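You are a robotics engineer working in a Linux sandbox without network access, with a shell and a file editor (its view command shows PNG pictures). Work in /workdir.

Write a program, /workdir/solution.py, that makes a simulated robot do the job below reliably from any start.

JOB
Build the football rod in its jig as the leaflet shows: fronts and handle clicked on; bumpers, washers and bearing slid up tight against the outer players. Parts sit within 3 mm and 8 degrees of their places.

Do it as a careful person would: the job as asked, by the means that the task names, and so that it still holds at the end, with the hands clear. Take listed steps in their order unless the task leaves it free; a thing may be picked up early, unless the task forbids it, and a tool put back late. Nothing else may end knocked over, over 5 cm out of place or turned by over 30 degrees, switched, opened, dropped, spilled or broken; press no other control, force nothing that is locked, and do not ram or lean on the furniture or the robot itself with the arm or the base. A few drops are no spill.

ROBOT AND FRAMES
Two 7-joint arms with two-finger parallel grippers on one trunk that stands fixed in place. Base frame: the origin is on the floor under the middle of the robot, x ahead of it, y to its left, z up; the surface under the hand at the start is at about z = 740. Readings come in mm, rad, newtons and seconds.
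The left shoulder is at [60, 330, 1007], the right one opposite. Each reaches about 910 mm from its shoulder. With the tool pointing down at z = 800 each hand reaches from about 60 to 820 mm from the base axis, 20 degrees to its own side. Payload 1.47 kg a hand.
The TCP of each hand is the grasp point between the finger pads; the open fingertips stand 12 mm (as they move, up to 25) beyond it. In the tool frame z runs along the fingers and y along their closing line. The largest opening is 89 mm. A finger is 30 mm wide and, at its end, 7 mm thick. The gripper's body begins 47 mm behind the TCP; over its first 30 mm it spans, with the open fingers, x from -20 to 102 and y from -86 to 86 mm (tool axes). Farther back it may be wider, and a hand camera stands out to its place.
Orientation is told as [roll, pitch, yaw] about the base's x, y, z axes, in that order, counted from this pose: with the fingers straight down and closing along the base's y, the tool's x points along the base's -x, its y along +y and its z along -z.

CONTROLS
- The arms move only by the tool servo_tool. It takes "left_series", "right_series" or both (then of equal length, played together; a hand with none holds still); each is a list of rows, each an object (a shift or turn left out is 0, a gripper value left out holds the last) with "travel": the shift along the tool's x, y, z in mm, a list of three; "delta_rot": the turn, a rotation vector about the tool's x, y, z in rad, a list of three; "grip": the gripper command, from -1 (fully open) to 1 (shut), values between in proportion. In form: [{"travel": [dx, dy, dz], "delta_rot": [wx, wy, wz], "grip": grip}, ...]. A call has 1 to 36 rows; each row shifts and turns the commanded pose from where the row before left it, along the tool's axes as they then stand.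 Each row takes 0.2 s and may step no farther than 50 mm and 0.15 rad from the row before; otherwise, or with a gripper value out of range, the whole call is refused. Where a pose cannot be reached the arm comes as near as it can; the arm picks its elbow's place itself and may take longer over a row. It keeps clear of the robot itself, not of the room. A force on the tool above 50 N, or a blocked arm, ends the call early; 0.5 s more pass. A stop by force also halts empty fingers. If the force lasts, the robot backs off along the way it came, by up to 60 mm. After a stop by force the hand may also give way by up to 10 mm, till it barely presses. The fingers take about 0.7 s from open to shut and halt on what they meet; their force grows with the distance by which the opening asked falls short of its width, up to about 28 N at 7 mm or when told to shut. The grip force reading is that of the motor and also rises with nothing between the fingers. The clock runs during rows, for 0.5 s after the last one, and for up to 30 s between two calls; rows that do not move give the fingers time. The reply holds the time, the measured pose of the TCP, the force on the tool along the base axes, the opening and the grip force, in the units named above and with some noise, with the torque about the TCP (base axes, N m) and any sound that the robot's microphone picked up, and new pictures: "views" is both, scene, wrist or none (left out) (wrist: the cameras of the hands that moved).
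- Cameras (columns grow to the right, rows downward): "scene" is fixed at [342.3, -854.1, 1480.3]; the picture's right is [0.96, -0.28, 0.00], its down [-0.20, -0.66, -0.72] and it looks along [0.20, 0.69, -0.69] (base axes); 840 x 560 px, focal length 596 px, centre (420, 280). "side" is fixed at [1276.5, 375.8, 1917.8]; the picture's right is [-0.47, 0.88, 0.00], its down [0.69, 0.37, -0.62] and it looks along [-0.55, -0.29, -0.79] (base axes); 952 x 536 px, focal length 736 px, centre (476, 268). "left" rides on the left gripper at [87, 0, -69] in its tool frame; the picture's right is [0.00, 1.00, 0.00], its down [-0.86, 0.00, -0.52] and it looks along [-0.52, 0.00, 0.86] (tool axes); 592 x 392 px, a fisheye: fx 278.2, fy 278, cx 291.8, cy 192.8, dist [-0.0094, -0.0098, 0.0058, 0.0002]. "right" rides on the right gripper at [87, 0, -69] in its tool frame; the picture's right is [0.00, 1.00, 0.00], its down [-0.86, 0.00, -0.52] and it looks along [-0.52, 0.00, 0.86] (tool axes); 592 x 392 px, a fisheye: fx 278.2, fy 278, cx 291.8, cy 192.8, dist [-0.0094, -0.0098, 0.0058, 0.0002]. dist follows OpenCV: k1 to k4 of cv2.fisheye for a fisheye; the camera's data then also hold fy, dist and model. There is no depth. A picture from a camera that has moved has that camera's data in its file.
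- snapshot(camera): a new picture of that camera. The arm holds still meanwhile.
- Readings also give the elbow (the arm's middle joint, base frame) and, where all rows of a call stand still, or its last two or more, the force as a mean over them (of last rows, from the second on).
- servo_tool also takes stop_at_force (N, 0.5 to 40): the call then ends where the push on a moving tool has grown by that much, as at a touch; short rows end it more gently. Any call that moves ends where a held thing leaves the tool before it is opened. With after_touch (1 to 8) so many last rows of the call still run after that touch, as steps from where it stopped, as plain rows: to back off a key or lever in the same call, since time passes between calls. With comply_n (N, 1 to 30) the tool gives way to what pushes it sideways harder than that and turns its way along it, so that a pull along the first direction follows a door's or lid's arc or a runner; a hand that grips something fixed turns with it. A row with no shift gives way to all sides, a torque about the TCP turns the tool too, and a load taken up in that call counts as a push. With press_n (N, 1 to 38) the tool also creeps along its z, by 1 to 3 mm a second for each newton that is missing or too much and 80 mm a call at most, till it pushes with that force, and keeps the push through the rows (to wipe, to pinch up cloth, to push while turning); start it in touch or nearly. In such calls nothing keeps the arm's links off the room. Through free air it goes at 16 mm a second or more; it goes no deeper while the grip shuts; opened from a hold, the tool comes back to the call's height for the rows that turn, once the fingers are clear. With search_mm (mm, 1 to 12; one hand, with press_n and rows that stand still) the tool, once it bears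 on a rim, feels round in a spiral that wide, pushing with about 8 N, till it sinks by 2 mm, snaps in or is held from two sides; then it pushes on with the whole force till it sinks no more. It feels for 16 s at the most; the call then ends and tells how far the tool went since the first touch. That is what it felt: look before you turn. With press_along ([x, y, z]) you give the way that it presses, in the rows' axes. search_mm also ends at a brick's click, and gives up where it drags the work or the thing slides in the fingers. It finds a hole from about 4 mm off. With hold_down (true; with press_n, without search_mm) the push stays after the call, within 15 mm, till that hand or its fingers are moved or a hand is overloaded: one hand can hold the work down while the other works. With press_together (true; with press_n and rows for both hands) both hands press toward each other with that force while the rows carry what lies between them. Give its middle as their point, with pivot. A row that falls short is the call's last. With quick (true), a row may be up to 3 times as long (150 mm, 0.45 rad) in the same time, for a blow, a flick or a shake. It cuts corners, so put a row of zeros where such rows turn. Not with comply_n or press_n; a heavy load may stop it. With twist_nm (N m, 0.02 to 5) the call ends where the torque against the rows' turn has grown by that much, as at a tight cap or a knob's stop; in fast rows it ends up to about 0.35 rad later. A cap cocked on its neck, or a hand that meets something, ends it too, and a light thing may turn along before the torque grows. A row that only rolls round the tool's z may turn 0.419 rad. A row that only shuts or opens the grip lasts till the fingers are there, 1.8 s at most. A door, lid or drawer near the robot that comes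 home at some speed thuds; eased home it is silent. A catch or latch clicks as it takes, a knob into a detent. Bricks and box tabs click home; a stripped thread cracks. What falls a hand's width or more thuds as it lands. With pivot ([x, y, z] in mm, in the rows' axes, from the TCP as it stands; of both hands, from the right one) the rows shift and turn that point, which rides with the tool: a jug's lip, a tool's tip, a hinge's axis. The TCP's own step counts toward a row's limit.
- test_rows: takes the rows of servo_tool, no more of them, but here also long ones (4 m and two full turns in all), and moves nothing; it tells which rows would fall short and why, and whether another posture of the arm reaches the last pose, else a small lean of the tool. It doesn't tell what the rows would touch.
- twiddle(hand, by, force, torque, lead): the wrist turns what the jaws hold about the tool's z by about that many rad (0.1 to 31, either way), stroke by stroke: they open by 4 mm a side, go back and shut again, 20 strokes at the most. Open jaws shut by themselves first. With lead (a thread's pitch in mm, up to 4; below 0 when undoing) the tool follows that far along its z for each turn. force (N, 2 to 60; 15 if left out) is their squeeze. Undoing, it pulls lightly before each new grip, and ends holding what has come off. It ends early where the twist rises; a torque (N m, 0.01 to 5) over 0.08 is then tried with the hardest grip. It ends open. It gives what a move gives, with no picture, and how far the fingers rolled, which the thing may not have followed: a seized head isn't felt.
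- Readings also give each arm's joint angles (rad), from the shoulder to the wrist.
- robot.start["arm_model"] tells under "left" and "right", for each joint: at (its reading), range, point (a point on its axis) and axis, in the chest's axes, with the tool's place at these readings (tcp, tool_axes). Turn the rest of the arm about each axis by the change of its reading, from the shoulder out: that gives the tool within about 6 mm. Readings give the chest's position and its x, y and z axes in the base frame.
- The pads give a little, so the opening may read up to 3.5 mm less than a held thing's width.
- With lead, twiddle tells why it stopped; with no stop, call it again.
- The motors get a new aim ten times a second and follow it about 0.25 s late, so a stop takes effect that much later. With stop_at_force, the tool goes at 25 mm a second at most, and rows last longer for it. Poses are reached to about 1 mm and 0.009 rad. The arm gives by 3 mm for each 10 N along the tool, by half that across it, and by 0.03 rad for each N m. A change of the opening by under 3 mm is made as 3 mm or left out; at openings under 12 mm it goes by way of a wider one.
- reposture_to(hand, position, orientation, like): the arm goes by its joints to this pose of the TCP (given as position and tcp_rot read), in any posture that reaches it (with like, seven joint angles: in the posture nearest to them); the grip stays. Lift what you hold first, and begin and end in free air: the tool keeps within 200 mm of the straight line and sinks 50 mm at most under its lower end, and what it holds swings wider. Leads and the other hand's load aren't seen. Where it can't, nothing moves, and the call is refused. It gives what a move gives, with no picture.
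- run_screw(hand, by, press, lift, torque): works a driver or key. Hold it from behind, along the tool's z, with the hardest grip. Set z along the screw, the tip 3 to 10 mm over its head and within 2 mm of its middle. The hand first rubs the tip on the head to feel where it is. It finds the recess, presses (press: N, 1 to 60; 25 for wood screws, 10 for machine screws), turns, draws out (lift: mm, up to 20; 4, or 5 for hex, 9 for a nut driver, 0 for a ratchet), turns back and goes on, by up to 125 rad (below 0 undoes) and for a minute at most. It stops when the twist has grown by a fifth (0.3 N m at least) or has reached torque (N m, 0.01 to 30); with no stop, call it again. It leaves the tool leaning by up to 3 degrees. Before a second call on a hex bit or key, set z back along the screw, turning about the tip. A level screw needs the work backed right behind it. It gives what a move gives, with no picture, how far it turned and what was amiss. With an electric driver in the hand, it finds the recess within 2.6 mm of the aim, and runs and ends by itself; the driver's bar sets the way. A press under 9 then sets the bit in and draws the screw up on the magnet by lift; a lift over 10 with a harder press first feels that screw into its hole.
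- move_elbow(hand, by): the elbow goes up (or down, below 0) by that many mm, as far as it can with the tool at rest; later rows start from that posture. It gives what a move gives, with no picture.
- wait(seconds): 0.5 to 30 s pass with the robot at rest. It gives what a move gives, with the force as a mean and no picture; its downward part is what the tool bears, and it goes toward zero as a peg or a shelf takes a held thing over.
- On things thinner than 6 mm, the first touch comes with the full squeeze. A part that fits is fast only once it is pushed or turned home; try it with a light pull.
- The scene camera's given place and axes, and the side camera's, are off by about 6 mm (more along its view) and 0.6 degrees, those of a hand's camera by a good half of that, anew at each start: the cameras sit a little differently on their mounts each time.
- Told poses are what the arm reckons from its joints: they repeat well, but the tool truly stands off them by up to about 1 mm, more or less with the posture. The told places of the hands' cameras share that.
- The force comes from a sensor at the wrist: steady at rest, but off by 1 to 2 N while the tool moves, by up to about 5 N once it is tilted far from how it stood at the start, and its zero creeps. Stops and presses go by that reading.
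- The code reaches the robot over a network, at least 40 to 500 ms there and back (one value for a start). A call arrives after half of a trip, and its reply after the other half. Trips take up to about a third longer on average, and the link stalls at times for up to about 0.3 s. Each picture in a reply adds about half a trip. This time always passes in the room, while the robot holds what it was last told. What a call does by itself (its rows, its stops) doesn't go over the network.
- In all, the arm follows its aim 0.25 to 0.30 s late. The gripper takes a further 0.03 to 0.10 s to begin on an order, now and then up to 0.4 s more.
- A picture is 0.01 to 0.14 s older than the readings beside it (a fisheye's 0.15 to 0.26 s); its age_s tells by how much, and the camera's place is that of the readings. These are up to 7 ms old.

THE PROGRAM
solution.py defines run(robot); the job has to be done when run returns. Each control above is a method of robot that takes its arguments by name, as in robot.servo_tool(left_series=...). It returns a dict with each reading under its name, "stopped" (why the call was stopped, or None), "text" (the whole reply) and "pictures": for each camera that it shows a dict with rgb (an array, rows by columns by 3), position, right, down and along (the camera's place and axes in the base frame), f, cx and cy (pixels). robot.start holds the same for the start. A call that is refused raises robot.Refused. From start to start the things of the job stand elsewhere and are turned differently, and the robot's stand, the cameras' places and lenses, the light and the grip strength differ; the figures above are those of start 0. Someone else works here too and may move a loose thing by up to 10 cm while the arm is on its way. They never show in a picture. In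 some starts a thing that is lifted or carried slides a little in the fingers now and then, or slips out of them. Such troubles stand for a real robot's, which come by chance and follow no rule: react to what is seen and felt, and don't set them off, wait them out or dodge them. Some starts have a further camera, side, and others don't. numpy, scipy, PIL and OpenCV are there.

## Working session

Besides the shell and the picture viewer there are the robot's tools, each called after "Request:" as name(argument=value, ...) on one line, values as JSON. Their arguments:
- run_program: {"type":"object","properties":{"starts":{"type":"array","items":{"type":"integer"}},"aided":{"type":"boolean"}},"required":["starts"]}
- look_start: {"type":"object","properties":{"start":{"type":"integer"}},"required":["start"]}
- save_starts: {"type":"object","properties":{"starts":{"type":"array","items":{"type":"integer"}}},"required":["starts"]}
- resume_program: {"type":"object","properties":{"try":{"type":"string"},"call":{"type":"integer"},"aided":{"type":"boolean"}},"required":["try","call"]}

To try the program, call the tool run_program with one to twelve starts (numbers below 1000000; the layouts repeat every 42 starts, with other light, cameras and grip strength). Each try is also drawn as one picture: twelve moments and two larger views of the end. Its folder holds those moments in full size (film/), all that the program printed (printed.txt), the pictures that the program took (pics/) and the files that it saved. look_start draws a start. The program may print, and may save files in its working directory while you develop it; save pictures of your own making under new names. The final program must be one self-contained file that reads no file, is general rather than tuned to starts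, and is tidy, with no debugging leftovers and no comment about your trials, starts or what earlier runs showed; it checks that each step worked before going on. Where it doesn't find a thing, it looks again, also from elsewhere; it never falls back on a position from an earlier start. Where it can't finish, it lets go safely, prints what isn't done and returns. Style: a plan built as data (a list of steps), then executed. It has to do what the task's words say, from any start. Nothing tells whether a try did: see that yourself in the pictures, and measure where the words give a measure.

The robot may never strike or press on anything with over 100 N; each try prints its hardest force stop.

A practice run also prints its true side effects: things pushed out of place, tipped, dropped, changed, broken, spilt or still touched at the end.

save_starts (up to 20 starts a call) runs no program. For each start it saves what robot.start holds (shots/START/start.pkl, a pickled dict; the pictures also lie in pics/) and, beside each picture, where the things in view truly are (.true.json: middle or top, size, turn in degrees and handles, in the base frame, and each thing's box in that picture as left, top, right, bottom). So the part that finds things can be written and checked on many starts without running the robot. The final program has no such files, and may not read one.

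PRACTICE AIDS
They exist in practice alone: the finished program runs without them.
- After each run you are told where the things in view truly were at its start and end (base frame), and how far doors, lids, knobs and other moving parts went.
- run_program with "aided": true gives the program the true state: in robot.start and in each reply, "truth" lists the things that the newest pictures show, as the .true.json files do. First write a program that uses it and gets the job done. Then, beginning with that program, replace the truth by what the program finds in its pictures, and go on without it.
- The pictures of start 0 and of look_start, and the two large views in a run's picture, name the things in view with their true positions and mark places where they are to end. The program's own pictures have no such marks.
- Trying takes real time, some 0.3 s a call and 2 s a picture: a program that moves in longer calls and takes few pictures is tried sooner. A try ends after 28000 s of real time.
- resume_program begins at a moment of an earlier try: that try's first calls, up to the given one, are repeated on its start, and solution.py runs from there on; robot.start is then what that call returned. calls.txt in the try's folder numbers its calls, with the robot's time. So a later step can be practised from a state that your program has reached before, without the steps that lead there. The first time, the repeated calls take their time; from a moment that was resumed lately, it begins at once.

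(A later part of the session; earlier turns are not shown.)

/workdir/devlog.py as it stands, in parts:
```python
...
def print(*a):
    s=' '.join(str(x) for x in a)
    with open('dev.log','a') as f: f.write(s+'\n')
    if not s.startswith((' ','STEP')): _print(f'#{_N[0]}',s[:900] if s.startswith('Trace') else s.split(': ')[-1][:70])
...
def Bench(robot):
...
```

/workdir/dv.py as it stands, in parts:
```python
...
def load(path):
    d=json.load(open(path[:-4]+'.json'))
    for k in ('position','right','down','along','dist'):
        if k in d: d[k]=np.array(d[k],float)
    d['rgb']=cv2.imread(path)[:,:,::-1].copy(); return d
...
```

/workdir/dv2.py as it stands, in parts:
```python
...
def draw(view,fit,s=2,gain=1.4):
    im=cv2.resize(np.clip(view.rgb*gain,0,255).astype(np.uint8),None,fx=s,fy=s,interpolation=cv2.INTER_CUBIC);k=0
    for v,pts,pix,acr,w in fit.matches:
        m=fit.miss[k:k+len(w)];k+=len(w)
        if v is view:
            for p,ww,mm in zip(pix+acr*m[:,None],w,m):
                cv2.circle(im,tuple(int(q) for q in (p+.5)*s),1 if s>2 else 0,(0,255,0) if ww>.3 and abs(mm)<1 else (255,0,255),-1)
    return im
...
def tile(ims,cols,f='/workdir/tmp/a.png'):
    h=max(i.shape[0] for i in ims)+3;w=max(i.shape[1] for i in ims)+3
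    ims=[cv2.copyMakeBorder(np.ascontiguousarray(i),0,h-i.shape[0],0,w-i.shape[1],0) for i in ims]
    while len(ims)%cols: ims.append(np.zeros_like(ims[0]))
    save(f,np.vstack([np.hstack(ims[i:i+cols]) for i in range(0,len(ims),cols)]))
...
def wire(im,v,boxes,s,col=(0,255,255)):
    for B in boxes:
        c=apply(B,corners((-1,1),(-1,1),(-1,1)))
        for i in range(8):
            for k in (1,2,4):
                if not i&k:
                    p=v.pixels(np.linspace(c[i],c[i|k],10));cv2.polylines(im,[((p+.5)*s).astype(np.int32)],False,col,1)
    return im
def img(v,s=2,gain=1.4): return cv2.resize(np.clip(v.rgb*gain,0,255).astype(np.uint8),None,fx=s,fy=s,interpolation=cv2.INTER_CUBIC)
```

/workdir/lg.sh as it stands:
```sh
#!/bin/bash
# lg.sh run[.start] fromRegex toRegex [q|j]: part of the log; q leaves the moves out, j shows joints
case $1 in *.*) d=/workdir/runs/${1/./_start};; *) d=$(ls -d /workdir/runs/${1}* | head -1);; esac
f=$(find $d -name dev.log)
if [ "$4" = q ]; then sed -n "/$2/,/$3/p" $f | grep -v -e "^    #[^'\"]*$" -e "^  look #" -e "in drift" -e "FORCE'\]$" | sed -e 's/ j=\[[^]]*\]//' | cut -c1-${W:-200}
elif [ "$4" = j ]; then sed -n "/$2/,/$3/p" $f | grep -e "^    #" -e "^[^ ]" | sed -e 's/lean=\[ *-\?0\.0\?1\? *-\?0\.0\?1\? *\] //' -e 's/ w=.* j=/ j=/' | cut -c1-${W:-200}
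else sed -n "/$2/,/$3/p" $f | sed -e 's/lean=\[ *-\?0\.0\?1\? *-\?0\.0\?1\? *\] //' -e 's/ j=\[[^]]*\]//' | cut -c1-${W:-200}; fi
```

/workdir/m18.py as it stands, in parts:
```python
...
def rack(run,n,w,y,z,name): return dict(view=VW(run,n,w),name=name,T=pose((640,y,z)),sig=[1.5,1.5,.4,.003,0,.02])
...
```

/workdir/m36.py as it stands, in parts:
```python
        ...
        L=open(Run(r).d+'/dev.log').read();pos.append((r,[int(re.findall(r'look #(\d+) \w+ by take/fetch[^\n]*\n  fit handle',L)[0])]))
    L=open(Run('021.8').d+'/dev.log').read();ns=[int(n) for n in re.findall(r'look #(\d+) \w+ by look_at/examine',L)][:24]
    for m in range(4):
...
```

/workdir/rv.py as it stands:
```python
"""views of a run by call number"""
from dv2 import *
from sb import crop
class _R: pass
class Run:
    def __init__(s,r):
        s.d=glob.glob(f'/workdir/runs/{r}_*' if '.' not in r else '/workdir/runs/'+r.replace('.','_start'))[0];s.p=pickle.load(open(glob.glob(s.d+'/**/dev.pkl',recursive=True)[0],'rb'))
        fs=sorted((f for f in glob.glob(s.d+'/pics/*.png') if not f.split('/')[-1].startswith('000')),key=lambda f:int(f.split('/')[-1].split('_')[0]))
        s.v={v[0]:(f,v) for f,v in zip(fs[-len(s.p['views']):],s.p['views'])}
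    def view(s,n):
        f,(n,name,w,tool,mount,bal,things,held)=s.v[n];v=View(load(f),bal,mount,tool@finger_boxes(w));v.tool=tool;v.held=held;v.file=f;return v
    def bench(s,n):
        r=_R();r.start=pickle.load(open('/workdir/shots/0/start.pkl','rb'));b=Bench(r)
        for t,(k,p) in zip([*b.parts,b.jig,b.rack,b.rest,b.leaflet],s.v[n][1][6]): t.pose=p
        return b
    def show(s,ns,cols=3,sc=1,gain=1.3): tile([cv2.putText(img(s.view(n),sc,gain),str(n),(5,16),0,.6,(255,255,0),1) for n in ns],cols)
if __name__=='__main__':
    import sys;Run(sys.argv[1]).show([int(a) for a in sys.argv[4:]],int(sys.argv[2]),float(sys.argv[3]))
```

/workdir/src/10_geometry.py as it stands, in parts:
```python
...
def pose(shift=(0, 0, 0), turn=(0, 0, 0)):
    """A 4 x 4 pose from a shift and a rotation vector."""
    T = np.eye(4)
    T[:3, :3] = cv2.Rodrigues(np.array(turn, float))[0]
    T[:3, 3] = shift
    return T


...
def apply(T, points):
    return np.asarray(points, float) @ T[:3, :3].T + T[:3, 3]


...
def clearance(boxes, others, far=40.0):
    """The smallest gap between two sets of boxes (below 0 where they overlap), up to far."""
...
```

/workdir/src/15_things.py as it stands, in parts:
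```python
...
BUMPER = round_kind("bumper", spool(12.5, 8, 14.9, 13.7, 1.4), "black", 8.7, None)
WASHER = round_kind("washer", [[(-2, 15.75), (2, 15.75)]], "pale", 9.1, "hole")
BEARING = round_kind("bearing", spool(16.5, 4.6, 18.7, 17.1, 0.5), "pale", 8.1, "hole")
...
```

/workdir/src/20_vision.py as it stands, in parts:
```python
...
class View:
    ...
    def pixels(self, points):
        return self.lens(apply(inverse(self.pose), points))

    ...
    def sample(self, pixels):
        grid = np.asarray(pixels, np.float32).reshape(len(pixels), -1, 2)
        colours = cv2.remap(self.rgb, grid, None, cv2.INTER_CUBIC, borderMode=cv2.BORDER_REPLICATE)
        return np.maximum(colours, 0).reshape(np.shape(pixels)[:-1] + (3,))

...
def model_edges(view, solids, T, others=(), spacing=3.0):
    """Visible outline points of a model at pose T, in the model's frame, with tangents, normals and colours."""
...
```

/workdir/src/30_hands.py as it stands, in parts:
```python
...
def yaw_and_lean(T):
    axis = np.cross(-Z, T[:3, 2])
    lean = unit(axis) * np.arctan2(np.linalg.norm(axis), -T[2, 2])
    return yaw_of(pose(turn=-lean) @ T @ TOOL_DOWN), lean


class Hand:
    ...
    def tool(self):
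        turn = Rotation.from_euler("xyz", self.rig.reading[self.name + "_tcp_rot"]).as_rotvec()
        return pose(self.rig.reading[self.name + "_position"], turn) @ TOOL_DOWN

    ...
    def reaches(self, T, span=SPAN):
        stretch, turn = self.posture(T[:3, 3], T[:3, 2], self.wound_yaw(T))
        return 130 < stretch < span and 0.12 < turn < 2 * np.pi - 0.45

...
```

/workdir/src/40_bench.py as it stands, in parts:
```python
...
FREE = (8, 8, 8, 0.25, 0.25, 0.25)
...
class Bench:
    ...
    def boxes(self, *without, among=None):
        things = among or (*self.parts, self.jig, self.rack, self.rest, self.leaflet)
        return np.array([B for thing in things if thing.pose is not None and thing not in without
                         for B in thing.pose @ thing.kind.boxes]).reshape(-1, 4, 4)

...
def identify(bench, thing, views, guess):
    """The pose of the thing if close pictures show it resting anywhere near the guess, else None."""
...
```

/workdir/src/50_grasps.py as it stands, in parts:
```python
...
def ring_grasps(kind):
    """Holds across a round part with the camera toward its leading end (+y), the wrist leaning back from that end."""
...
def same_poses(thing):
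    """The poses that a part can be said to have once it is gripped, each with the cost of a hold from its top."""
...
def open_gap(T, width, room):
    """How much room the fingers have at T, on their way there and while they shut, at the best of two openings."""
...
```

```bash
cd /workdir; for s in 10 11 13 14 15 16 17 18; do echo "== $s"; grep -E "FAULT|examine: [a-z]" runs/022_start$s/dev.log | awk '/FAULT/{printf "%s %s%s%s%s -> ",$2,$4,$5,$6,$7; f=1; next} f{print; f=0}' | sed -e 's/  examine: [a-z]* at//' -e 's/ x\[[^]]*\]//' -e 's/  */ /g' | cut -c1-170; echo; done
```

```text
== 10
bumper [562.289.777.] -> [585.6 289.5 755. ] y[-0.01 -1. -0. ] truth [585.0, 290.0, 755.0] yaw 0.0 tilt 90 err [ 0.6 -0.5 -0. ] (4s)
washer [660.186.783.] -> [641.6 137.4 756.6] y[ 0.01 0.47 -0.88] truth [641.0, 138.0, 756.0] yaw 70.0 tilt 156 err [ 0.6 -0.6 0.6] (3s)
bearing [614.-525.778.] -> [ 627.1 -486.4 758.6] y[-0.34 -0.94 0. ] truth [627.0, -486.0, 759.0] yaw -19.0 tilt 90 err [ 0.1 -0.4 -0.4] (5s)
handle [640.-326.776.] -> [ 645.1 -291.2 760.3] y[0. 1. 0.08] truth [645.0, -290.0, 760.0] yaw 163.0 tilt 95 err [ 0.1 -1.2 0.3] (5s)

== 11
bumper [578.338.780.] -> [582.1 335.9 754.9] y[-0.7 -0.71 -0. ] truth [582.0, 336.0, 754.0] yaw -44.0 tilt 90 err [ 0.1 -0.1 0.9] (4s)

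== 13
bumper [745.268.774.] -> [721.5 329.9 754.9] y[-0.82 -0.57 0. ] truth [722.0, 331.0, 755.0] yaw -55.0 tilt 90 err [-0.5 -1.1 -0.1] (3s)
washer [690.343.776.] -> [716. 313.2 755.8] y[ 0.04 -1. -0. ] truth [716.0, 314.0, 756.0] yaw 2.0 tilt 90 err [-0. -0.8 -0.2] (3s)
washer [760.-131.798.] -> [ 742.8 -103.1 755.6] y[ 0.16 -0.99 0. ] truth [741.0, -103.0, 756.0] yaw 9.0 tilt 90 err [ 1.8 -0.1 -0.4] (3s)
bearing [705.-52.808.] -> [704.1 -8.8 765.9] y[-0. -1. 0.] truth [705.0, -8.0, 767.0] yaw 179.0 tilt 90 err [-0.9 -0.8 -1.1] (6s)
handle [675.-363.775.] -> [ 683.1 -327.7 756.1] y[ 0.06 1. -0. ] truth [682.0, -327.0, 756.0] yaw 177.0 tilt 90 err [ 1.1 -0.7 0.1] (5s)

== 14
bumper [620.364.775.] -> [642.1 334.2 754.9] y[-0.07 -1. -0. ] truth [642.0, 335.0, 754.0] yaw -4.0 tilt 90 err [ 0.1 -0.8 0.9] (3s)
washer [547.369.817.] -> [515.6 387.4 755.8] y[-0. 1. 0.] truth [515.0, 388.0, 756.0] yaw 0.0 tilt 90 err [ 0.6 -0.6 -0.2] (2s)
washer [655.-363.775.] -> [ 622.7 -343.6 754.9] y[0.05 1. 0.01] truth [624.0, -344.0, 756.0] yaw -4.0 tilt 90 err [-1.3 0.4 -1.1] (3s)
bearing [710.-55.778.] -> [690. -67.6 756.4] y[-0.31 0.16 -0.94] truth [695.0, -69.0, 756.0] yaw 54.0 tilt 180 err [-5. 1.4 0.4] (5s)
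handle [595.-459.775.] -> [ 591.7 -430.1 756.1] y[ 0.01 1. -0. ] truth [592.0, -430.0, 756.0] yaw 0.0 tilt 90 err [-0.3 -0.1 0.1] (5s)

== 15
bumper [710.233.804.] -> [709.9 203.9 763.2] y[-0.04 -1. -0.02] truth [710.0, 204.0, 763.0] yaw 177.0 tilt 90 err [-0.1 -0.1 0.2] (4s)
washer [710.316.776.] -> [717.2 287.2 755.8] y[-0.01 -1. -0. ] truth [717.0, 287.0, 756.0] yaw 0.0 tilt 90 err [ 0.2 0.2 -0.2] (3s)
washer [765.-119.775.] -> [733.9 -89.2 755.7] y[-0.02 -1. -0. ] truth [734.0, -89.0, 756.0] yaw -1.0 tilt 90 err [-0.1 -0.2 -0.3] (3s)
bearing [695.-252.778.] -> [ 701.2 -183.4 753.3] y[ 0.02 0.11 -0.99] truth [702.0, -185.0, 756.0] yaw -64.0 tilt 0 err [-0.8 1.6 -2.7] (5s)
handle [695.-234.775.] -> [ 693.9 -218.5 755.2] y[ 0.04 1. -0.02] truth [694.0, -219.0, 756.0] yaw 178.0 tilt 90 err [-0.1 0.5 -0.8] (4s)

== 16
bumper [704.273.775.] -> [715.5 223.1 755.1] y[-0.07 -0.24 -0.97] truth [715.0, 223.0, 757.0] yaw 124.0 tilt 159 err [ 0.5 0.1 -1.9] (3s)
washer [620.337.775.] -> [628.4 337.7 755.7] y[ 0. -1. 0.] truth [628.0, 338.0, 756.0] yaw 0.0 tilt 90 err [ 0.4 -0.3 -0.3] (3s)
washer [725.-23.811.] -> [746. 5. 755.8] y[0.08 1. 0. ] truth [746.0, 6.0, 755.0] yaw 175.0 tilt 90 err [-0. -1. 0.8] (2s)
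bearing [659.-424.777.] -> [ 655.9 -381.4 758.6] y[ 0.03 -1. 0. ] truth [656.0, -380.0, 759.0] yaw -179.0 tilt 90 err [-0.1 -1.4 -0.4] (5s)
handle [704.-200.779.] -> [ 729.3 -177.3 756.2] y[ 0.07 1. -0. ] truth [730.0, -176.0, 755.0] yaw 176.0 tilt 90 err [-0.7 -1.3 1.2] (4s)

== 17
bumper [640.29.804.] -> [670.5 14.6 762. ] y[0.04 1. 0.01] truth [671.0, 15.0, 763.0] yaw 178.0 tilt 90 err [-0.5 -0.4 -1. ] (3s)
washer [655.232.775.] -> [652.8 202.3 755.7] y[0.03 1. 0. ] truth [653.0, 203.0, 756.0] yaw -1.0 tilt 90 err [-0.2 -0.7 -0.3] (3s)
washer [600.-531.776.] -> [ 631.2 -524.2 740.5] y[ 0.06 -0.02 -1. ] (3s)
bearing [730.-340.801.] -> handle [620.-500.774.] -> [ 617.8 -468.2 755.9] y[ 0. 1. -0.] truth [619.0, -467.0, 756.0] yaw 0.0 tilt 90 err [-1.2 -1.2 -0.1] (5s)

== 18
bumper [710.215.805.] -> washer [660.372.775.] -> [611.7 339.1 755.7] y[ 0.05 -1. -0. ] truth [613.0, 339.0, 756.0] yaw -178.0 tilt 90 err [-1.3 0.1 -0.3] (3s)
washer [522.-305.775.] -> [ 521.5 -302.6 755.7] y[-1. 0.04 -0. ] truth [522.0, -302.0, 756.0] yaw 88.0 tilt 90 err [-0.5 -0.6 -0.3] (3s)
bearing [665.-433.781.] -> [ 680. -427.7 758.7] y[ 0.72 -0.69 -0. ] truth [676.0, -424.0, 759.0] yaw -134.0 tilt 90 err [ 4. -3.7 -0.3] (6s)
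handle [674.-325.776.] -> [ 678.2 -290.1 756.2] y[ 0.03 1. -0. ] truth [678.0, -289.0, 756.0] yaw 178.0 tilt 90 err [ 0.2 -1.1 0.2] (5s)
```

```bash
cd /workdir && W=230 ./lg.sh 022.11 "STEP 14" "STEP 15" j | head -42
```

```text
STEP 14 slide the right bumper on after call 326 t=607 cpu=87
    #327 614s l n=25  p=[523.5 361.4 808.4] yaw=-0.52 lean=[-0.33 -0.58] j=[0.1 0.2 -0.3 2.5 1.7 0.4 0.9] 
    #329 615s l n=1  p=[525.3 359.7 804.1] yaw=-0.52 lean=[-0.33 -0.58] j=[0.1 0.2 -0.2 2.5 1.7 0.4 0.9] 
    #330 616s l n=1  p=[526.6 360.2 804.0] yaw=-0.52 lean=[-0.33 -0.58] j=[0.1 0.2 -0.2 2.5 1.7 0.4 0.9] 
    #331 618s l n=6 saf p=[548.3 347.1 772.5] yaw=-0.53 lean=[-0.33 -0.58] j=[0.2 0.3 -0.3 2.4 1.9 0.4 0.8] 
    #332 619s l n=1  p=[548.1 347.1 772.5] yaw=-0.52 lean=[-0.33 -0.58] j=[0.2 0.3 -0.3 2.4 1.9 0.4 0.8] 
    #333 627s l n=36  p=[369.7 240.4 795.8] yaw=-1.90 lean=[-0.25 -0.6 ] j=[0.0 -0.2 0.4 2.8 2.7 0.2 -1.1] 
    #334 632s l n=36  p=[369.6 240.2 795.6] yaw=1.92 lean=[-0.11 -0.63] j=[-0.7 -0.5 1.4 2.9 2.6 0.2 -3.0] ["left hand out of reach, approached as far as the arm can: row 21 (row 21: the arm would meet the robot's body"]
    #335 raise_elbow left p=[370. 240. 796.] j=[-0.7, -0.5, 1.4, 2.9, 2.6, 0.2, -3.0]
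    #336 634s l n=35  p=[369.6 240.4 795.5] yaw=1.92 lean=[-0.11 -0.63] j=[-0.7 -0.5 1.4 2.9 2.6 0.2 -3.0] ["left hand out of reach, approached as far as the arm can: row 1 (row 1: the arm would meet the robot's body"]
    #337 raise_elbow left p=[370. 240. 796.] j=[-0.7, -0.5, 1.4, 2.9, 2.6, 0.2, -3.0]
    #338 636s l n=35  p=[369.6 240.4 795.5] yaw=1.92 lean=[-0.11 -0.63] j=[-0.7 -0.5 1.4 2.9 2.6 0.2 -3.0] ["left hand out of reach, approached as far as the arm can: row 1 (row 1: the arm would meet the robot's body"]
    #339 raise_elbow left p=[370. 240. 796.] j=[-0.7, -0.5, 1.4, 2.9, 2.6, 0.2, -3.0]
slide the right bumper on: the bumper could not be carried on (out of reach)
    #340 638s l n=25 saf p=[369.4 239.9 774.6] yaw=1.92 lean=[-0.11 -0.63] j=[-0.9 -0.6 1.6 2.9 2.6 0.4 -2.9] ['stopped in row 6 (left hand): FORCE']
    #341 639s l n=1  p=[369.8 239.9 775.1] yaw=1.92 lean=[-0.11 -0.63] j=[-0.9 -0.6 1.6 2.9 2.6 0.4 -2.9] 
    #342 640s l n=3  p=[367.1 240.9 777.0] yaw=1.92 lean=[-0.11 -0.63] j=[-0.9 -0.6 1.6 2.9 2.6 0.3 -2.9] ["left hand out of reach, approached as far as the arm can: row 1 (row 1: the arm would meet the robot's body"]
    #343 641s l n=5  p=[367.3 240.7 777.1] yaw=1.92 lean=[-0.11 -0.63] j=[-0.9 -0.6 1.6 2.9 2.6 0.3 -2.9] ["left hand out of reach, approached as far as the arm can: row 1 (row 1: the arm would meet the robot's body"]
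    #344 642s l n=9  p=[367.3 240.7 777.1] yaw=1.92 lean=[-0.11 -0.63] j=[-0.9 -0.6 1.6 2.9 2.6 0.3 -2.9] ["left hand out of reach, approached as far as the arm can: row 1 (row 1: the arm would meet the robot's body"]
slide the right bumper on: the left hand did not arrive (out of reach)
    #345 643s l n=5  p=[367.3 240.7 777.1] yaw=1.92 lean=[-0.11 -0.63] j=[-0.9 -0.6 1.6 2.9 2.6 0.3 -2.9] ["left hand out of reach, approached as far as the arm can: row 1 (row 1: the arm would meet the robot's body"]
    #346 644s l n=9  p=[367.3 240.7 777.1] yaw=1.92 lean=[-0.11 -0.63] j=[-0.9 -0.6 1.6 2.9 2.6 0.3 -2.9] ["left hand out of reach, approached as far as the arm can: row 1 (row 1: the arm would meet the robot's body"]
slide the right bumper on: the left hand did not arrive (out of reach)
    #347 645s l n=5  p=[367.3 240.7 777.1] yaw=1.92 lean=[-0.11 -0.63] j=[-0.9 -0.6 1.6 2.9 2.6 0.3 -2.9] ["left hand out of reach, approached as far as the arm can: row 1 (row 1: the arm would meet the robot's body"]
    #348 645s l n=9  p=[367.3 240.7 777.1] yaw=1.92 lean=[-0.11 -0.63] j=[-0.9 -0.6 1.6 2.9 2.6 0.3 -2.9] ["left hand out of reach, approached as far as the arm can: row 1 (row 1: the arm would meet the robot's body"]
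slide the right bumper on: the left hand did not arrive (out of reach)
    #349 646s l n=5  p=[367.3 240.7 777.1] yaw=1.92 lean=[-0.11 -0.63] j=[-0.9 -0.6 1.6 2.9 2.6 0.3 -2.9] ["left hand out of reach, approached as far as the arm can: row 1 (row 1: the arm would meet the robot's body"]
    #350 647s l n=9  p=[367.3 240.7 777.1] yaw=1.92 lean=[-0.11 -0.63] j=[-0.9 -0.6 1.6 2.9 2.6 0.3 -2.9] ["left hand out of reach, approached as far as the arm can: row 1 (row 1: the arm would meet the robot's body"]
slide the right bumper on: the left hand did not arrive (out of reach)
    #351 648s l n=5  p=[367.3 240.7 777.1] yaw=1.92 lean=[-0.11 -0.63] j=[-0.9 -0.6 1.6 2.9 2.6 0.3 -2.9] ["left hand out of reach, approached as far as the arm can: row 1 (row 1: the arm would meet the robot's body"]
    #352 649s l n=9  p=[367.3 240.7 777.1] yaw=1.92 lean=[-0.11 -0.63] j=[-0.9 -0.6 1.6 2.9 2.6 0.3 -2.9] ["left hand out of reach, approached as far as the arm can: row 1 (row 1: the arm would meet the robot's body"]
slide the right bumper on: the left hand did not arrive (out of reach)
    #353 650s l n=5  p=[367.3 240.7 777.1] yaw=1.92 lean=[-0.11 -0.63] j=[-0.9 -0.6 1.6 2.9 2.6 0.3 -2.9] ["left hand out of reach, approached as far as the arm can: row 1 (row 1: the arm would meet the robot's body"]
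    #354 650s l n=9  p=[367.3 240.7 777.1] yaw=1.92 lean=[-0.11 -0.63] j=[-0.9 -0.6 1.6 2.9 2.6 0.3 -2.9] ["left hand out of reach, approached as far as the arm can: row 1 (row 1: the arm would meet the robot's body"]
slide the right bumper on: the left hand did not arrive (out of reach)
    #355 651s l n=5  p=[367.3 240.7 777.1] yaw=1.92 lean=[-0.11 -0.63] j=[-0.9 -0.6 1.6 2.9 2.6 0.3 -2.9] ["left hand out of reach, approached as far as the arm can: row 1 (row 1: the arm would meet the robot's body"]
    #356 652s l n=9  p=[367.3 240.7 777.1] yaw=1.92 lean=[-0.11 -0.63] j=[-0.9 -0.6 1.6 2.9 2.6 0.3 -2.9] ["left hand out of reach, approached as far as the arm can: row 1 (row 1: the arm would meet the robot's body"]
slide the right bumper on: the left hand did not arrive (out of reach)
    #357 653s l n=5  p=[367.3 240.7 777.1] yaw=1.92 lean=[-0.11 -0.63] j=[-0.9 -0.6 1.6 2.9 2.6 0.3 -2.9] ["left hand out of reach, approached as far as the arm can: row 1 (row 1: the arm would meet the robot's body"]
    #358 654s l n=9  p=[367.3 240.7 777.1] yaw=1.92 lean=[-0.11 -0.63] j=[-0.9 -0.6 1.6 2.9 2.6 0.3 -2.9] ["left hand out of reach, approached as far as the arm can: row 1 (row 1: the arm would meet the robot's body"]
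slide the right bumper on: the left hand did not arrive (out of reach)
    #359 655s l n=5  p=[367.3 240.7 777.1] yaw=1.92 lean=[-0.11 -0.63] j=[-0.9 -0.6 1.6 2.9 2.6 0.3 -2.9] ["left hand out of reach, approached as far as the arm can: row 1 (row 1: the arm would meet the robot's body"]
```

```bash
cd /workdir && cat > m37.py <<'E'
from rv import *
import re
def around(r,pat,k=0):
    L=open(Run(r).d+'/dev.log').read();i=[m.start() for m in re.finditer(pat,L)][k]
    return [int(n) for n in re.findall(r'look #(\d+)',L[:i])][-2:]
if __name__=='__main__':
  ims=[]
  for r in ('022.10','022.13','022.15'):
    R=Run(r);ns=around(r,'no washer can');print(r,ns)
    for n in ns: ims.append(img(R.view(n),1,1.3)[60:300,130:460])
  tile(ims[::2]+ims[1::2],3)
E
python m37.py
```

```text
022.10 [364, 366]
022.13 [599, 601]
022.15 [471, 473]
```

View /workdir/tmp/a.png

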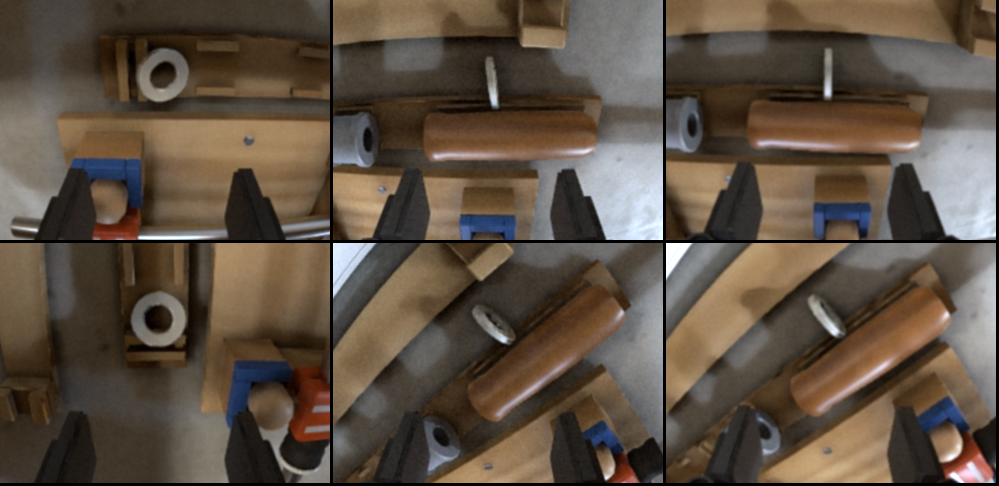

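```bash
cd /workdir && cat > m38.py <<'E'
from m37 import *
R=Run('022.10');b=R.bench(366)
th=[t for t in b.fittings if t.kind is WASHER and t.pose is None][0]
T=identify(b,th,[R.view(364),R.view(366)],pose((641,137,756)));th.pose=T;print(T.round(2), b.rack.pose[:3,3])
room=b.room(th);out=[]
for g in ring_grasps(WASHER):
    for c,st in same_poses(th):
        if st[2,:3]@g.tool[:3,2]<-0.4:
            p=st@g.tool;out.append((open_gap(p,g.width,room)[0],[h.reaches(p) for h in b.rig.hands],yaw_and_lean(g.tool)[1][0].round(1),g.tool[:3,3].round(),p[:3,3].round(),p[:3,2].round(1),p[:3,1].round(1)))
out.sort(key=lambda o:-o[0])
for o in out[:6]: print(o)
E
python m38.py; W=200 ./lg.sh 022.17 "STEP 16" "STEP 17" q | head -30; W=200 ./lg.sh 022.10 "STEP 16" "STEP 17" q | grep -A4 "plan_grasp"
```

```text
[[ 1.0000e+00  3.0000e-02 -2.0000e-02  6.4145e+02]
 [ 0.0000e+00  4.1000e-01  9.1000e-01  1.3773e+02]
 [ 4.0000e-02 -9.1000e-01  4.1000e-01  7.5752e+02]
 [ 0.0000e+00  0.0000e+00  0.0000e+00  1.0000e+00]] [647.23633095 -36.09566909 740.        ]
(np.float64(3.1662762513947342), [np.True_, np.True_], np.float64(1.3), array([  0., -26.,  -4.]), array([639., 131., 783.]), array([-0. ,  0.6, -0.8]), array([-1. , -0.2, -0.1]))
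(np.float64(2.596707389290529), [np.True_, np.False_], np.float64(1.1), array([  0., -24.,   1.]), array([641., 129., 780.]), array([ 0. , -0.1, -1. ]), array([ 1., -0.,  0.]))
(np.float64(1.9423672878561717), [np.True_, np.True_], np.float64(1.3), array([  0., -26.,  -4.]), array([638., 130., 783.]), array([-0.1,  0.6, -0.8]), array([-0.9, -0.4, -0.2]))
(np.float64(1.6214040943448023), [np.True_, np.False_], np.float64(1.1), array([  0., -23.,   0.]), array([641., 129., 779.]), array([ 0. , -0.1, -1. ]), array([ 1., -0.,  0.]))
(np.float64(0.8385618487299311), [np.True_, np.True_], np.float64(1.3), array([  0., -24.,  -4.]), array([640., 131., 781.]), array([-0. ,  0.6, -0.8]), array([-1. , -0.2, -0.1]))
(np.float64(0.621848532471958), [np.True_, np.False_], np.float64(1.1), array([  0., -22.,   0.]), array([641., 129., 778.]), array([ 0. , -0.1, -1. ]), array([ 1., -0.,  0.]))
STEP 16 slide the right washer on after call 359 t=668 cpu=64
  plan_grasp: right washer [ 666. -101.] cost 0.44 tool [ 0. -3. 21.] [ 0. -0.  0.] yaw -1.6 open 46.0
  fit washer in refit a=0.92/50 d=[-0.5  2.1 -0. ] [-0.   0.  -0.3] at [665.3 -99.1 764. ] truth [667.0, -100.0, 764.0] yaw -1.0 tilt 90 err [-1.7  0.9 -0. ]
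  FAULT washer at [ 600. -531.  776.]
  candidates: [[632.0, -524.0, 742.0], [631.0, -524.0, 741.0], [634.0, -524.0, 751.0]] (1s)
  examine: washer at [ 631.2 -524.2  740.5] x[ 1.   -0.    0.06] y[ 0.06 -0.02 -1.  ]  (3s)
slide the right washer on: the washer slipped out of the fingers
  relay: False (5s)
  rake: False
  candidates: [[632.0, -524.0, 741.0], [639.0, -523.0, 757.0], [659.0, -350.0, 752.0]] (2s)
  examine: washer at [ 631.4 -524.4  742. ] x[1.   0.02 0.  ] y[ 0. -0. -1.]  (3s)
slide the right washer on: no washer can be taken hold of
  plan_grasp: right washer [ 631. -524.] cost 3.24 tool [  0. -26.  -4.] [ 1.3 -0.   0. ] yaw -1.6 open 46.0
  fit washer in refit a=0.86/90 d=[-1.2 -0.4 -0.1] [-0.   0.  -0.1] at [ 630.2 -524.9  742. ] 
  look_at_load: [0.46 0.62 0.72] in tool [ 6.  -0.2 26.2] washer at [ 543.5 -517.7  789.1] x[ 1.   -0.01  0.01] y[0.01 1.   0.  ] truth [544.0, -519.0, 793.0] yaw -1.0 tilt 90 err [-0.5  1.3 -3.9] (1s
  fit rod in fit_rod a=0.97/145 d=[ 1.4 -1.1 -0.2] [-0.  -0.   0.2] at [ 544.5 -126.7  795.5] truth [546.0, -125.0, 796.0] yaw 180.0 tilt 90 err [-1.5 -1.7 -0.5]
  gap_of: 194.2 best 0.72 n=1 truth [546.0, -438.0, 795.0] yaw 1.0 tilt 89 err [-2.2 -0.3  0.7]
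  fit rod in fit_rod a=0.85/115 d=[ 3.3 -0.   0. ] [ 0. -0. -0.] at [ 545.4 -125.6  795.7] truth [546.0, -124.0, 796.0] yaw 180.0 tilt 90 err [-0.6 -1.6 -0.3]
  gap_of: -0.2 best 1.00 n=1 truth [546.0, -244.0, 795.0] yaw 0.0 tilt 90 err [-1.8  0.1  0.7]
STEP 17 slide the bearing on after call 444 t=842 cpu=83
  plan_grasp: right washer [641. 137.] cost 2.82 tool [  0. -26.  -4.] [ 1.3 -0.   0. ] yaw -1.6 open 38.0
  fit washer in refit a=0.56/77 d=[ 0.7 -4.7 -0.1] [-0.  -0.  -0.8] at [642.1 132.5 756.6] truth [641.0, 138.0, 756.0] yaw 70.0 tilt 157 err [ 1.1 -5.5  0.6]
  candidates: [[644.0, 136.0, 753.0]] (1s)
  examine: washer at [644.9 133.9 756.1] x[0.88 0.46 0.14] y[-0.1   0.45 -0.89] truth [645.0, 135.0, 756.0] yaw 73.0 tilt 159 err [-0.1 -1.1  0.1] (3s)
slide the right washer on: the fingers shut on 0 mm, not on the washer
```

```bash
cd /workdir && for a in "13 bumper" "13 bearing" "14 bearing" "18 bumper"; do set -- $a; echo "== $a"; sed -n "/FAULT $2/,\$p" runs/022_start$1/dev.log | grep -E "FAULT|look #|candidates|examine:" | head -13 | sed -e 's/ by look_at\// /' -e 's/ w=.*//' -e 's/\.0//g' | tr -d '\n' | sed 's/  */ /g' | cut -c1-520; echo; done
python - <<'E'
import pickle,re
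for s,k in ((13,'bumper'),(13,'bearing'),(14,'bearing'),(18,'bumper')):
    p=pickle.load(open(f'/workdir/runs/022_start{s}/dev.pkl','rb'));L=open(f'/workdir/runs/022_start{s}/dev.log').read()
    ns=[int(n) for n in re.findall(r'look #(\d+)',L[L.index('FAULT '+k):])][:5]
    print(s,k,[(n,[(t['centre'],t['tilt']) for t in p['truth'][n] or [] if t['name'].endswith(k)]) for n in ns[:3:2]])
E
```

```text
== 13 bumper
 FAULT bumper at [745. 268. 774.] look #230 left by _blook/look_at candidates: [[752, 246, 759]] (2s) look #232 left by _blook/look_at look #234 left by _blook/look_at examine: False (2s) look #236 left by _blook/look_at look #238 left by _blook/look_at examine: False (2s) look #240 left by _blook/look_at candidates: [[750, 247, 756]] (2s) look #242 left by _blook/look_at candidates: [[687, 80, 753], [749, 249, 755], [750, 247, 752]] (2s)

== 13 bearing
 FAULT bearing at [705. -52. 808.] look #662 right by _blook/look_at candidates: [[706, -7, 764], [706, -8, 765], [750, -57, 757]] (2s) look #664 right by _blook/look_at look #666 right by _blook/look_at examine: False (5s) look #668 right by _blook/look_at look #670 right by _blook/look_at examine: False (4s) look #672 right by _blook/look_at candidates: [[718, -3, 765], [701, -6, 761], [657, -61, 756]] (2s) look #674 right by _blook/look_at candidates: [[710, -7, 761], [697, -7, 765], [734, 106, 756]] (2s)

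== 14 bearing
 FAULT bearing at [710. -55. 778.] look #456 right by _blook/look_at candidates: [[693, -69, 757], [693, 47, 756], [786, -44, 762]] (2s) look #458 right by _blook/look_at look #460 right by _blook/look_at examine: False (6s) look #462 right by _blook/look_at look #464 right by _blook/look_at examine: False (6s) look #466 right by _blook/look_at look #468 right by _blook/look_at examine: False (2s) look #470 right by _blook/look_at

== 18 bumper
 FAULT bumper at [710. 215. 805.] look #237 left by _blook/look_at candidates: [[717, 94, 757], [745, 189, 757]] (1s) look #239 left by _blook/look_at look #241 left by _blook/look_at examine: False (4s) look #243 left by _blook/look_at look #245 left by _blook/look_at examine: False (2s) look #247 left by _blook/look_at look #249 left by _blook/look_at examine: False (3s) look #251 left by _blook/look_at

13 bumper [(230, [([750.0, 247.0, 754.0], 90), ([701.0, 104.0, 763.0], 90)]), (234, [([750.0, 247.0, 754.0], 90), ([701.0, 104.0, 763.0], 90)])]
13 bearing [(662, [([705.0, -8.0, 767.0], 90)]), (666, [([705.0, -8.0, 767.0], 90)])]
14 bearing [(456, [([695.0, -69.0, 756.0], 180)]), (460, [([695.0, -69.0, 756.0], 180)])]
18 bumper [(237, [([747.0, 189.0, 755.0], 90), ([714.0, 95.0, 763.0], 90)]), (241, [([747.0, 189.0, 755.0], 90), ([714.0, 95.0, 763.0], 90)])]
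```

```bash
cd /workdir && cat > m39.py <<'E'
from rv import *
import sys
CASES=[('022.13',BUMPER,(232,234),(750,247,754)),('022.13',BEARING,(664,666),(705,-8,767)),('022.14',BEARING,(458,460),(695,-69,756)),('022.18',BUMPER,(243,245),(747,189,755))]
def allfits(R,kind,ns,g):
    b=R.bench(ns[0]);th=[t for t in b.parts if t.kind is kind and t.pose is None][0];F=[];_f=Bench.fit
    def lf(s,th,views,T,sig,*a,**k):
        f=_f(s,th,views,T,sig,*a,**k)
        if sig is FREE: F.append(f)
        return f
    Bench.fit=lf;vs=[R.view(n) for n in ns];T=identify(b,th,vs,g);Bench.fit=_f
    return b,th,vs,F,T
if __name__=='__main__':
  ims=[]
  for r,kind,ns,t in CASES:
    R=Run(r);b,th,vs,F,T=allfits(R,kind,ns,pose(t))
    F=[f for f in F if f.count];F.sort(key=lambda f:-f.all_round)
    print(r,kind.name,T is not None,[(round(f.all_round,2),f.count,(f.pose[:3,3]-t).round().tolist(),round(clearance(f.pose@kind.boxes,b.room(th),7),1)) for f in F[:3]])
    f=min(F[:6],key=lambda f:np.linalg.norm(f.pose[:3,3]-t))
    for v in vs:
        p=v.pixels(np.array(t,float)).astype(int);ims.append(draw(v,f,3,1.6)[3*(p[1]-45):3*(p[1]+45),3*(p[0]-45):3*(p[0]+45)])
  tile(ims[::2]+ims[1::2],4)
E
python m39.py | sed 's/np.float64//g'
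```

```text
022.13 bumper True [((0.71), 115, [-0.0, -0.0, 1.0], (-0.3)), ((0.47), 120, [1.0, -1.0, 4.0], (1.4)), ((0.47), 116, [1.0, -1.0, 3.0], (1.0))]
022.13 bearing False [((0.94), 168, [1.0, 0.0, -2.0], (-8.3)), ((0.91), 171, [1.0, 0.0, -2.0], (-7.7)), ((0.9), 173, [1.0, -0.0, -2.0], (-7.9))]
022.14 bearing False [((0.91), 184, [-2.0, 1.0, -2.0], (-10.6)), ((0.91), 184, [-2.0, 1.0, -2.0], (-10.6)), ((0.9), 184, [-2.0, 1.0, -1.0], (-10.7))]
022.18 bumper False [((0.49), 135, [-1.0, 1.0, -2.0], (-2.2)), ((0.48), 138, [-1.0, 0.0, -1.0], (-1.7)), ((0.38), 136, [0.0, 1.0, 2.0], (-2.2))]
```

View /workdir/tmp/a.png

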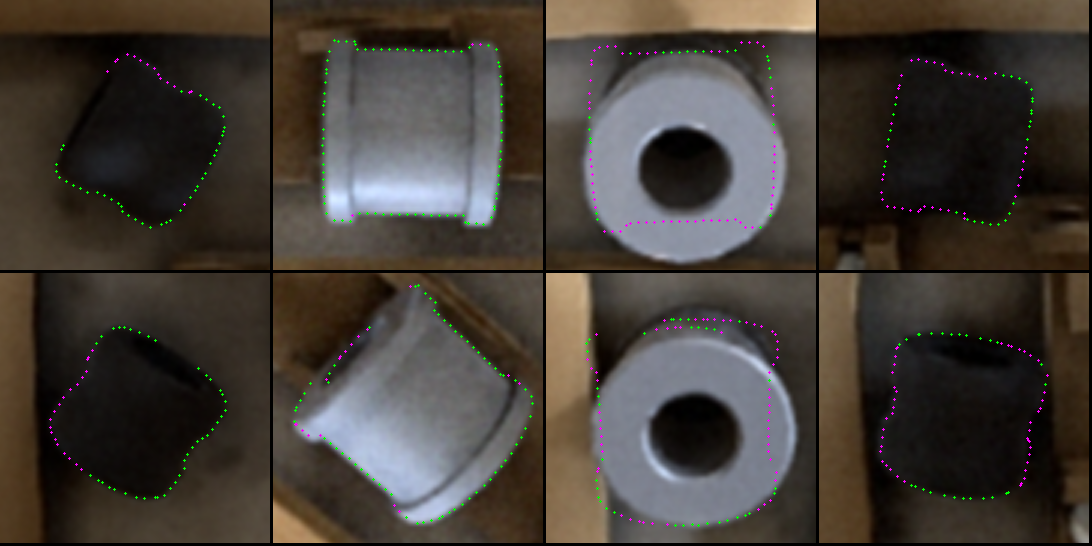

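```bash
cd /workdir && cat > m40.py <<'E'
from rv import *
R=Run('022.14')
for n in sorted(R.p['truth']):
    t=[t for t in R.p['truth'][n] or [] if t['name'] in('rod rest','fittings rack')]
    if t and (n<40 or 430<n<470 or n>790): print(n,[(x['name'][-4:],x['centre'],x['yaw']) for x in t])
print(t and t[0]['size'], [x['size'] for n in R.p['truth'] for x in R.p['truth'][n] or [] if x['name']=='rod rest'][:1])
b=R.bench(458);print(b.rest.pose[:3,3],b.rack.pose[:3,3])
ims=[]
for n in (456,458):
    v=R.view(n);im=img(v,1,1.3);wire(im,v,b.boxes(among=[b.rest,b.rack]),1);ims.append(im)
tile(ims,2)
E
python m40.py; W=200 ./lg.sh 022.14 "STEP 17" "FAULT" | cut -c1-150
```

```text
5 [('rack', [646.0, 3.0, 749.0], -93.0), ('rest', [723.0, 31.0, 756.0], -90.0)]
7 [('rack', [646.0, 3.0, 749.0], -93.0), ('rest', [723.0, 31.0, 756.0], -90.0)]
9 [('rack', [646.0, 3.0, 749.0], -93.0), ('rest', [723.0, 31.0, 756.0], -90.0)]
11 [('rack', [646.0, 3.0, 749.0], -93.0), ('rest', [723.0, 31.0, 756.0], -90.0)]
17 [('rack', [646.0, 3.0, 749.0], -93.0), ('rest', [723.0, 31.0, 756.0], -90.0)]
19 [('rack', [646.0, 3.0, 749.0], -93.0), ('rest', [723.0, 31.0, 756.0], -90.0)]
21 [('rack', [646.0, 3.0, 749.0], -93.0), ('rest', [723.0, 31.0, 756.0], -90.0)]
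23 [('rack', [646.0, 3.0, 749.0], -93.0), ('rest', [723.0, 31.0, 756.0], -90.0)]
27 [('rack', [646.0, 3.0, 749.0], -93.0), ('rest', [723.0, 31.0, 756.0], -90.0)]
30 [('rack', [646.0, 3.0, 749.0], -93.0), ('rest', [723.0, 31.0, 756.0], -90.0)]
34 [('rack', [646.0, 3.0, 749.0], -93.0)]
39 [('rack', [646.0, 3.0, 749.0], -93.0), ('rest', [723.0, 31.0, 756.0], -90.0)]
447 [('rack', [646.0, 3.0, 749.0], -93.0), ('rest', [722.0, 31.0, 756.0], -90.0)]
449 [('rack', [646.0, 3.0, 749.0], -93.0), ('rest', [722.0, 31.0, 756.0], -90.0)]
456 [('rack', [646.0, 3.0, 749.0], -93.0), ('rest', [733.0, 30.0, 756.0], -88.0)]
458 [('rack', [646.0, 3.0, 749.0], -93.0), ('rest', [733.0, 30.0, 756.0], -88.0)]
460 [('rack', [646.0, 3.0, 749.0], -93.0), ('rest', [733.0, 30.0, 756.0], -88.0)]
462 [('rack', [646.0, 3.0, 749.0], -93.0), ('rest', [733.0, 30.0, 756.0], -88.0)]
464 [('rack', [646.0, 3.0, 749.0], -93.0), ('rest', [733.0, 30.0, 756.0], -88.0)]
466 [('rack', [646.0, 3.0, 749.0], -93.0), ('rest', [733.0, 30.0, 756.0], -88.0)]
468 [('rack', [646.0, 3.0, 749.0], -93.0), ('rest', [733.0, 30.0, 756.0], -88.0)]
796 [('rack', [646.0, 3.0, 749.0], -93.0), ('rest', [733.0, 30.0, 756.0], -88.0)]
802 [('rack', [646.0, 3.0, 749.0], -93.0), ('rest', [733.0, 30.0, 756.0], -88.0)]
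[420.0, 40.0, 18.0] [[500.0, 40.0, 33.0]]
[721.12345499  31.98171422 740.        ] [644.44628871   3.5538629  740.        ]
STEP 17 slide the bearing on after call 447 t=779 cpu=83
  plan_grasp: right bearing [643. -26.] cost 0.29 tool [ 0.  0. 16.] [ 0. -0.  0.] yaw -1.6 open 52.0
    #448 785s r n=13  p=[643.4 -26.0 830.5] yaw=-1.62 w=51.9 g=0.1 F=[-0.9 0.3 0.4] 
  look #449 right by _blook/take w=51.9
  fit bearing in refit a=0.77/124 d=[ 1.7  0.5 -0. ] [ 0.  -0.  -0.1] at [644.6 -25.9 767. ] truth [646.0, -27.0, 767.0] yaw 177.0 tilt 90 err [-1.4  
    #450 787s r n=1  p=[644.7 -25.5 823.4] yaw=-1.62 w=51.9 g=0.0 F=[-0.9 0.4 0.5] 
    #451 789s r n=6 saf p=[644.0 -25.5 783.1] yaw=-1.62 w=51.9 g=0.1 F=[-0.9 0.1 0.6] 
    #452 790s r n=1  p=[644.0 -25.5 783.4] yaw=-1.62 w=37.7 g=27.7 F=[-1.1 0.2 0.6] 
    #453 792s r n=6  p=[694.5 -40.2 798.3] yaw=-1.63 w=37.7 g=27.7 F=[-1.1 0.4 -0.2] 
    #454 793s r n=3  p=[710.4 -54.7 794.5] yaw=-1.57 w=45.6 g=0.0 F=[-1.0 0.4 0.4] 
  FAULT bearing at [710. -55. 778.]
```

View /workdir/tmp/a.png

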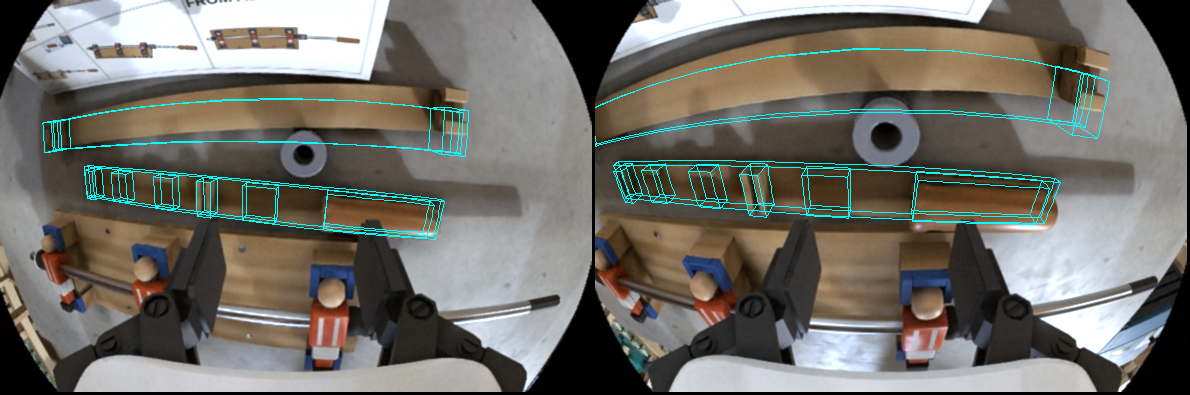

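```bash
cd /workdir && cat > m41.py <<'E'
from m39 import *
for r,kind,ns,t in CASES[::3]:
    R=Run(r);b,th,vs,F,T=allfits(R,kind,ns,pose(t));f=max(F,key=lambda f:f.all_round)
    for v in vs:
        pts,tan,nor,col=model_edges(v,kind.solids,f.pose);P=apply(f.pose,pts);N=nor@f.pose[:3,:3].T
        i,o=v.sample(v.pixels(P-1.5*N)),v.sample(v.pixels(P+1.5*N))
        for k in range(0,len(P),9): print(i[k].round().astype(int),o[k].round().astype(int),end=' | ')
        print()
    print('noise',np.std(vs[0].rgb-cv2.GaussianBlur(vs[0].rgb,(0,0),2),axis=2)[200:240,280:320].mean())
E
python m41.py | sed 's/\[ */[/g'; cat m29.py
```

```text
[15 14 15] [32 29 26] | [9 6 4] [28 23 16] | [16 16 18] [25 18 12] | [11  8  8] [24 19 13] | [14 12 11] [22 17 11] | [8 6 5] [12  7  4] | [10  8  7] [24 19 14] | 
[18 17 17] [18 16 14] | [11  7  5] [28 22 20] | [3 2 2] [27 25 23] | [15 12 10] [4 1 0] | [12  9  7] [34 29 21] | [9 7 5] [35 29 21] | [16 16 15] [16 14 12] | 
noise 0.45196244
[8 6 6] [6 3 1] | [14 13 14] [3 1 1] | [13 12 11] [20 16 10] | [14 12 12] [18 14  9] | [15 14 16] [28 28 27] | [12 11  9] [25 18 10] | [16 14 12] [18 13  7] | [7 5 5] [17 12  8] | 
[7 5 3] [14 11  7] | [18 17 17] [4 3 2] | [10  8  6] [33 29 23] | [9 7 6] [29 24 19] | [11 10  8] [34 25 15] | [7 7 8] [12  7  5] | [10  9 11] [8 7 4] | [19 19 18] [7 6 5] | 
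noise 0.46375832
from rv import *
import re
def drops():
    """(Run, kind, truth entry, [look calls])"""
    for s in (1,3,8,9,10,11,12,13):
        R=Run(f'020.{s}');L=open(R.d+'/dev.log').read()
        for part,kind in zip(L.split('STEP ')[7:],(WASHER,WASHER,BUMPER,BEARING)):
            ns=[int(n) for n in re.findall(r'look #(\d+) \w+ by look_at/_drop',part)]
            m=re.search(r"dropped \('[^']*', \[([^\]]*)\], (\S+), (\d+)",part)
            yield R,s,kind,m and (np.array([float(x) for x in m.group(1).split(',')]),float(m.group(2)),int(m.group(3))),ns
if __name__=='__main__':
    ims=[]
    for R,s,kind,t,ns in drops():
        if kind is WASHER and t and len(ns)>=4 and t[2]!=90:
            for n in (ns[0],ns[2]):
                v=R.view(n);p=v.pixels(t[0]).astype(int);im=np.pad(img(v,1,1.2),((60,60),(60,60),(0,0)))[p[1]+20:p[1]+100,p[0]+20:p[0]+100]
                if im.shape[:2]==(80,80): ims.append(cv2.putText(cv2.resize(im,None,fx=1.5,fy=1.5),f'{s}:{n}',(2,12),0,.4,(255,255,0),1))
    tile(ims,8)
```

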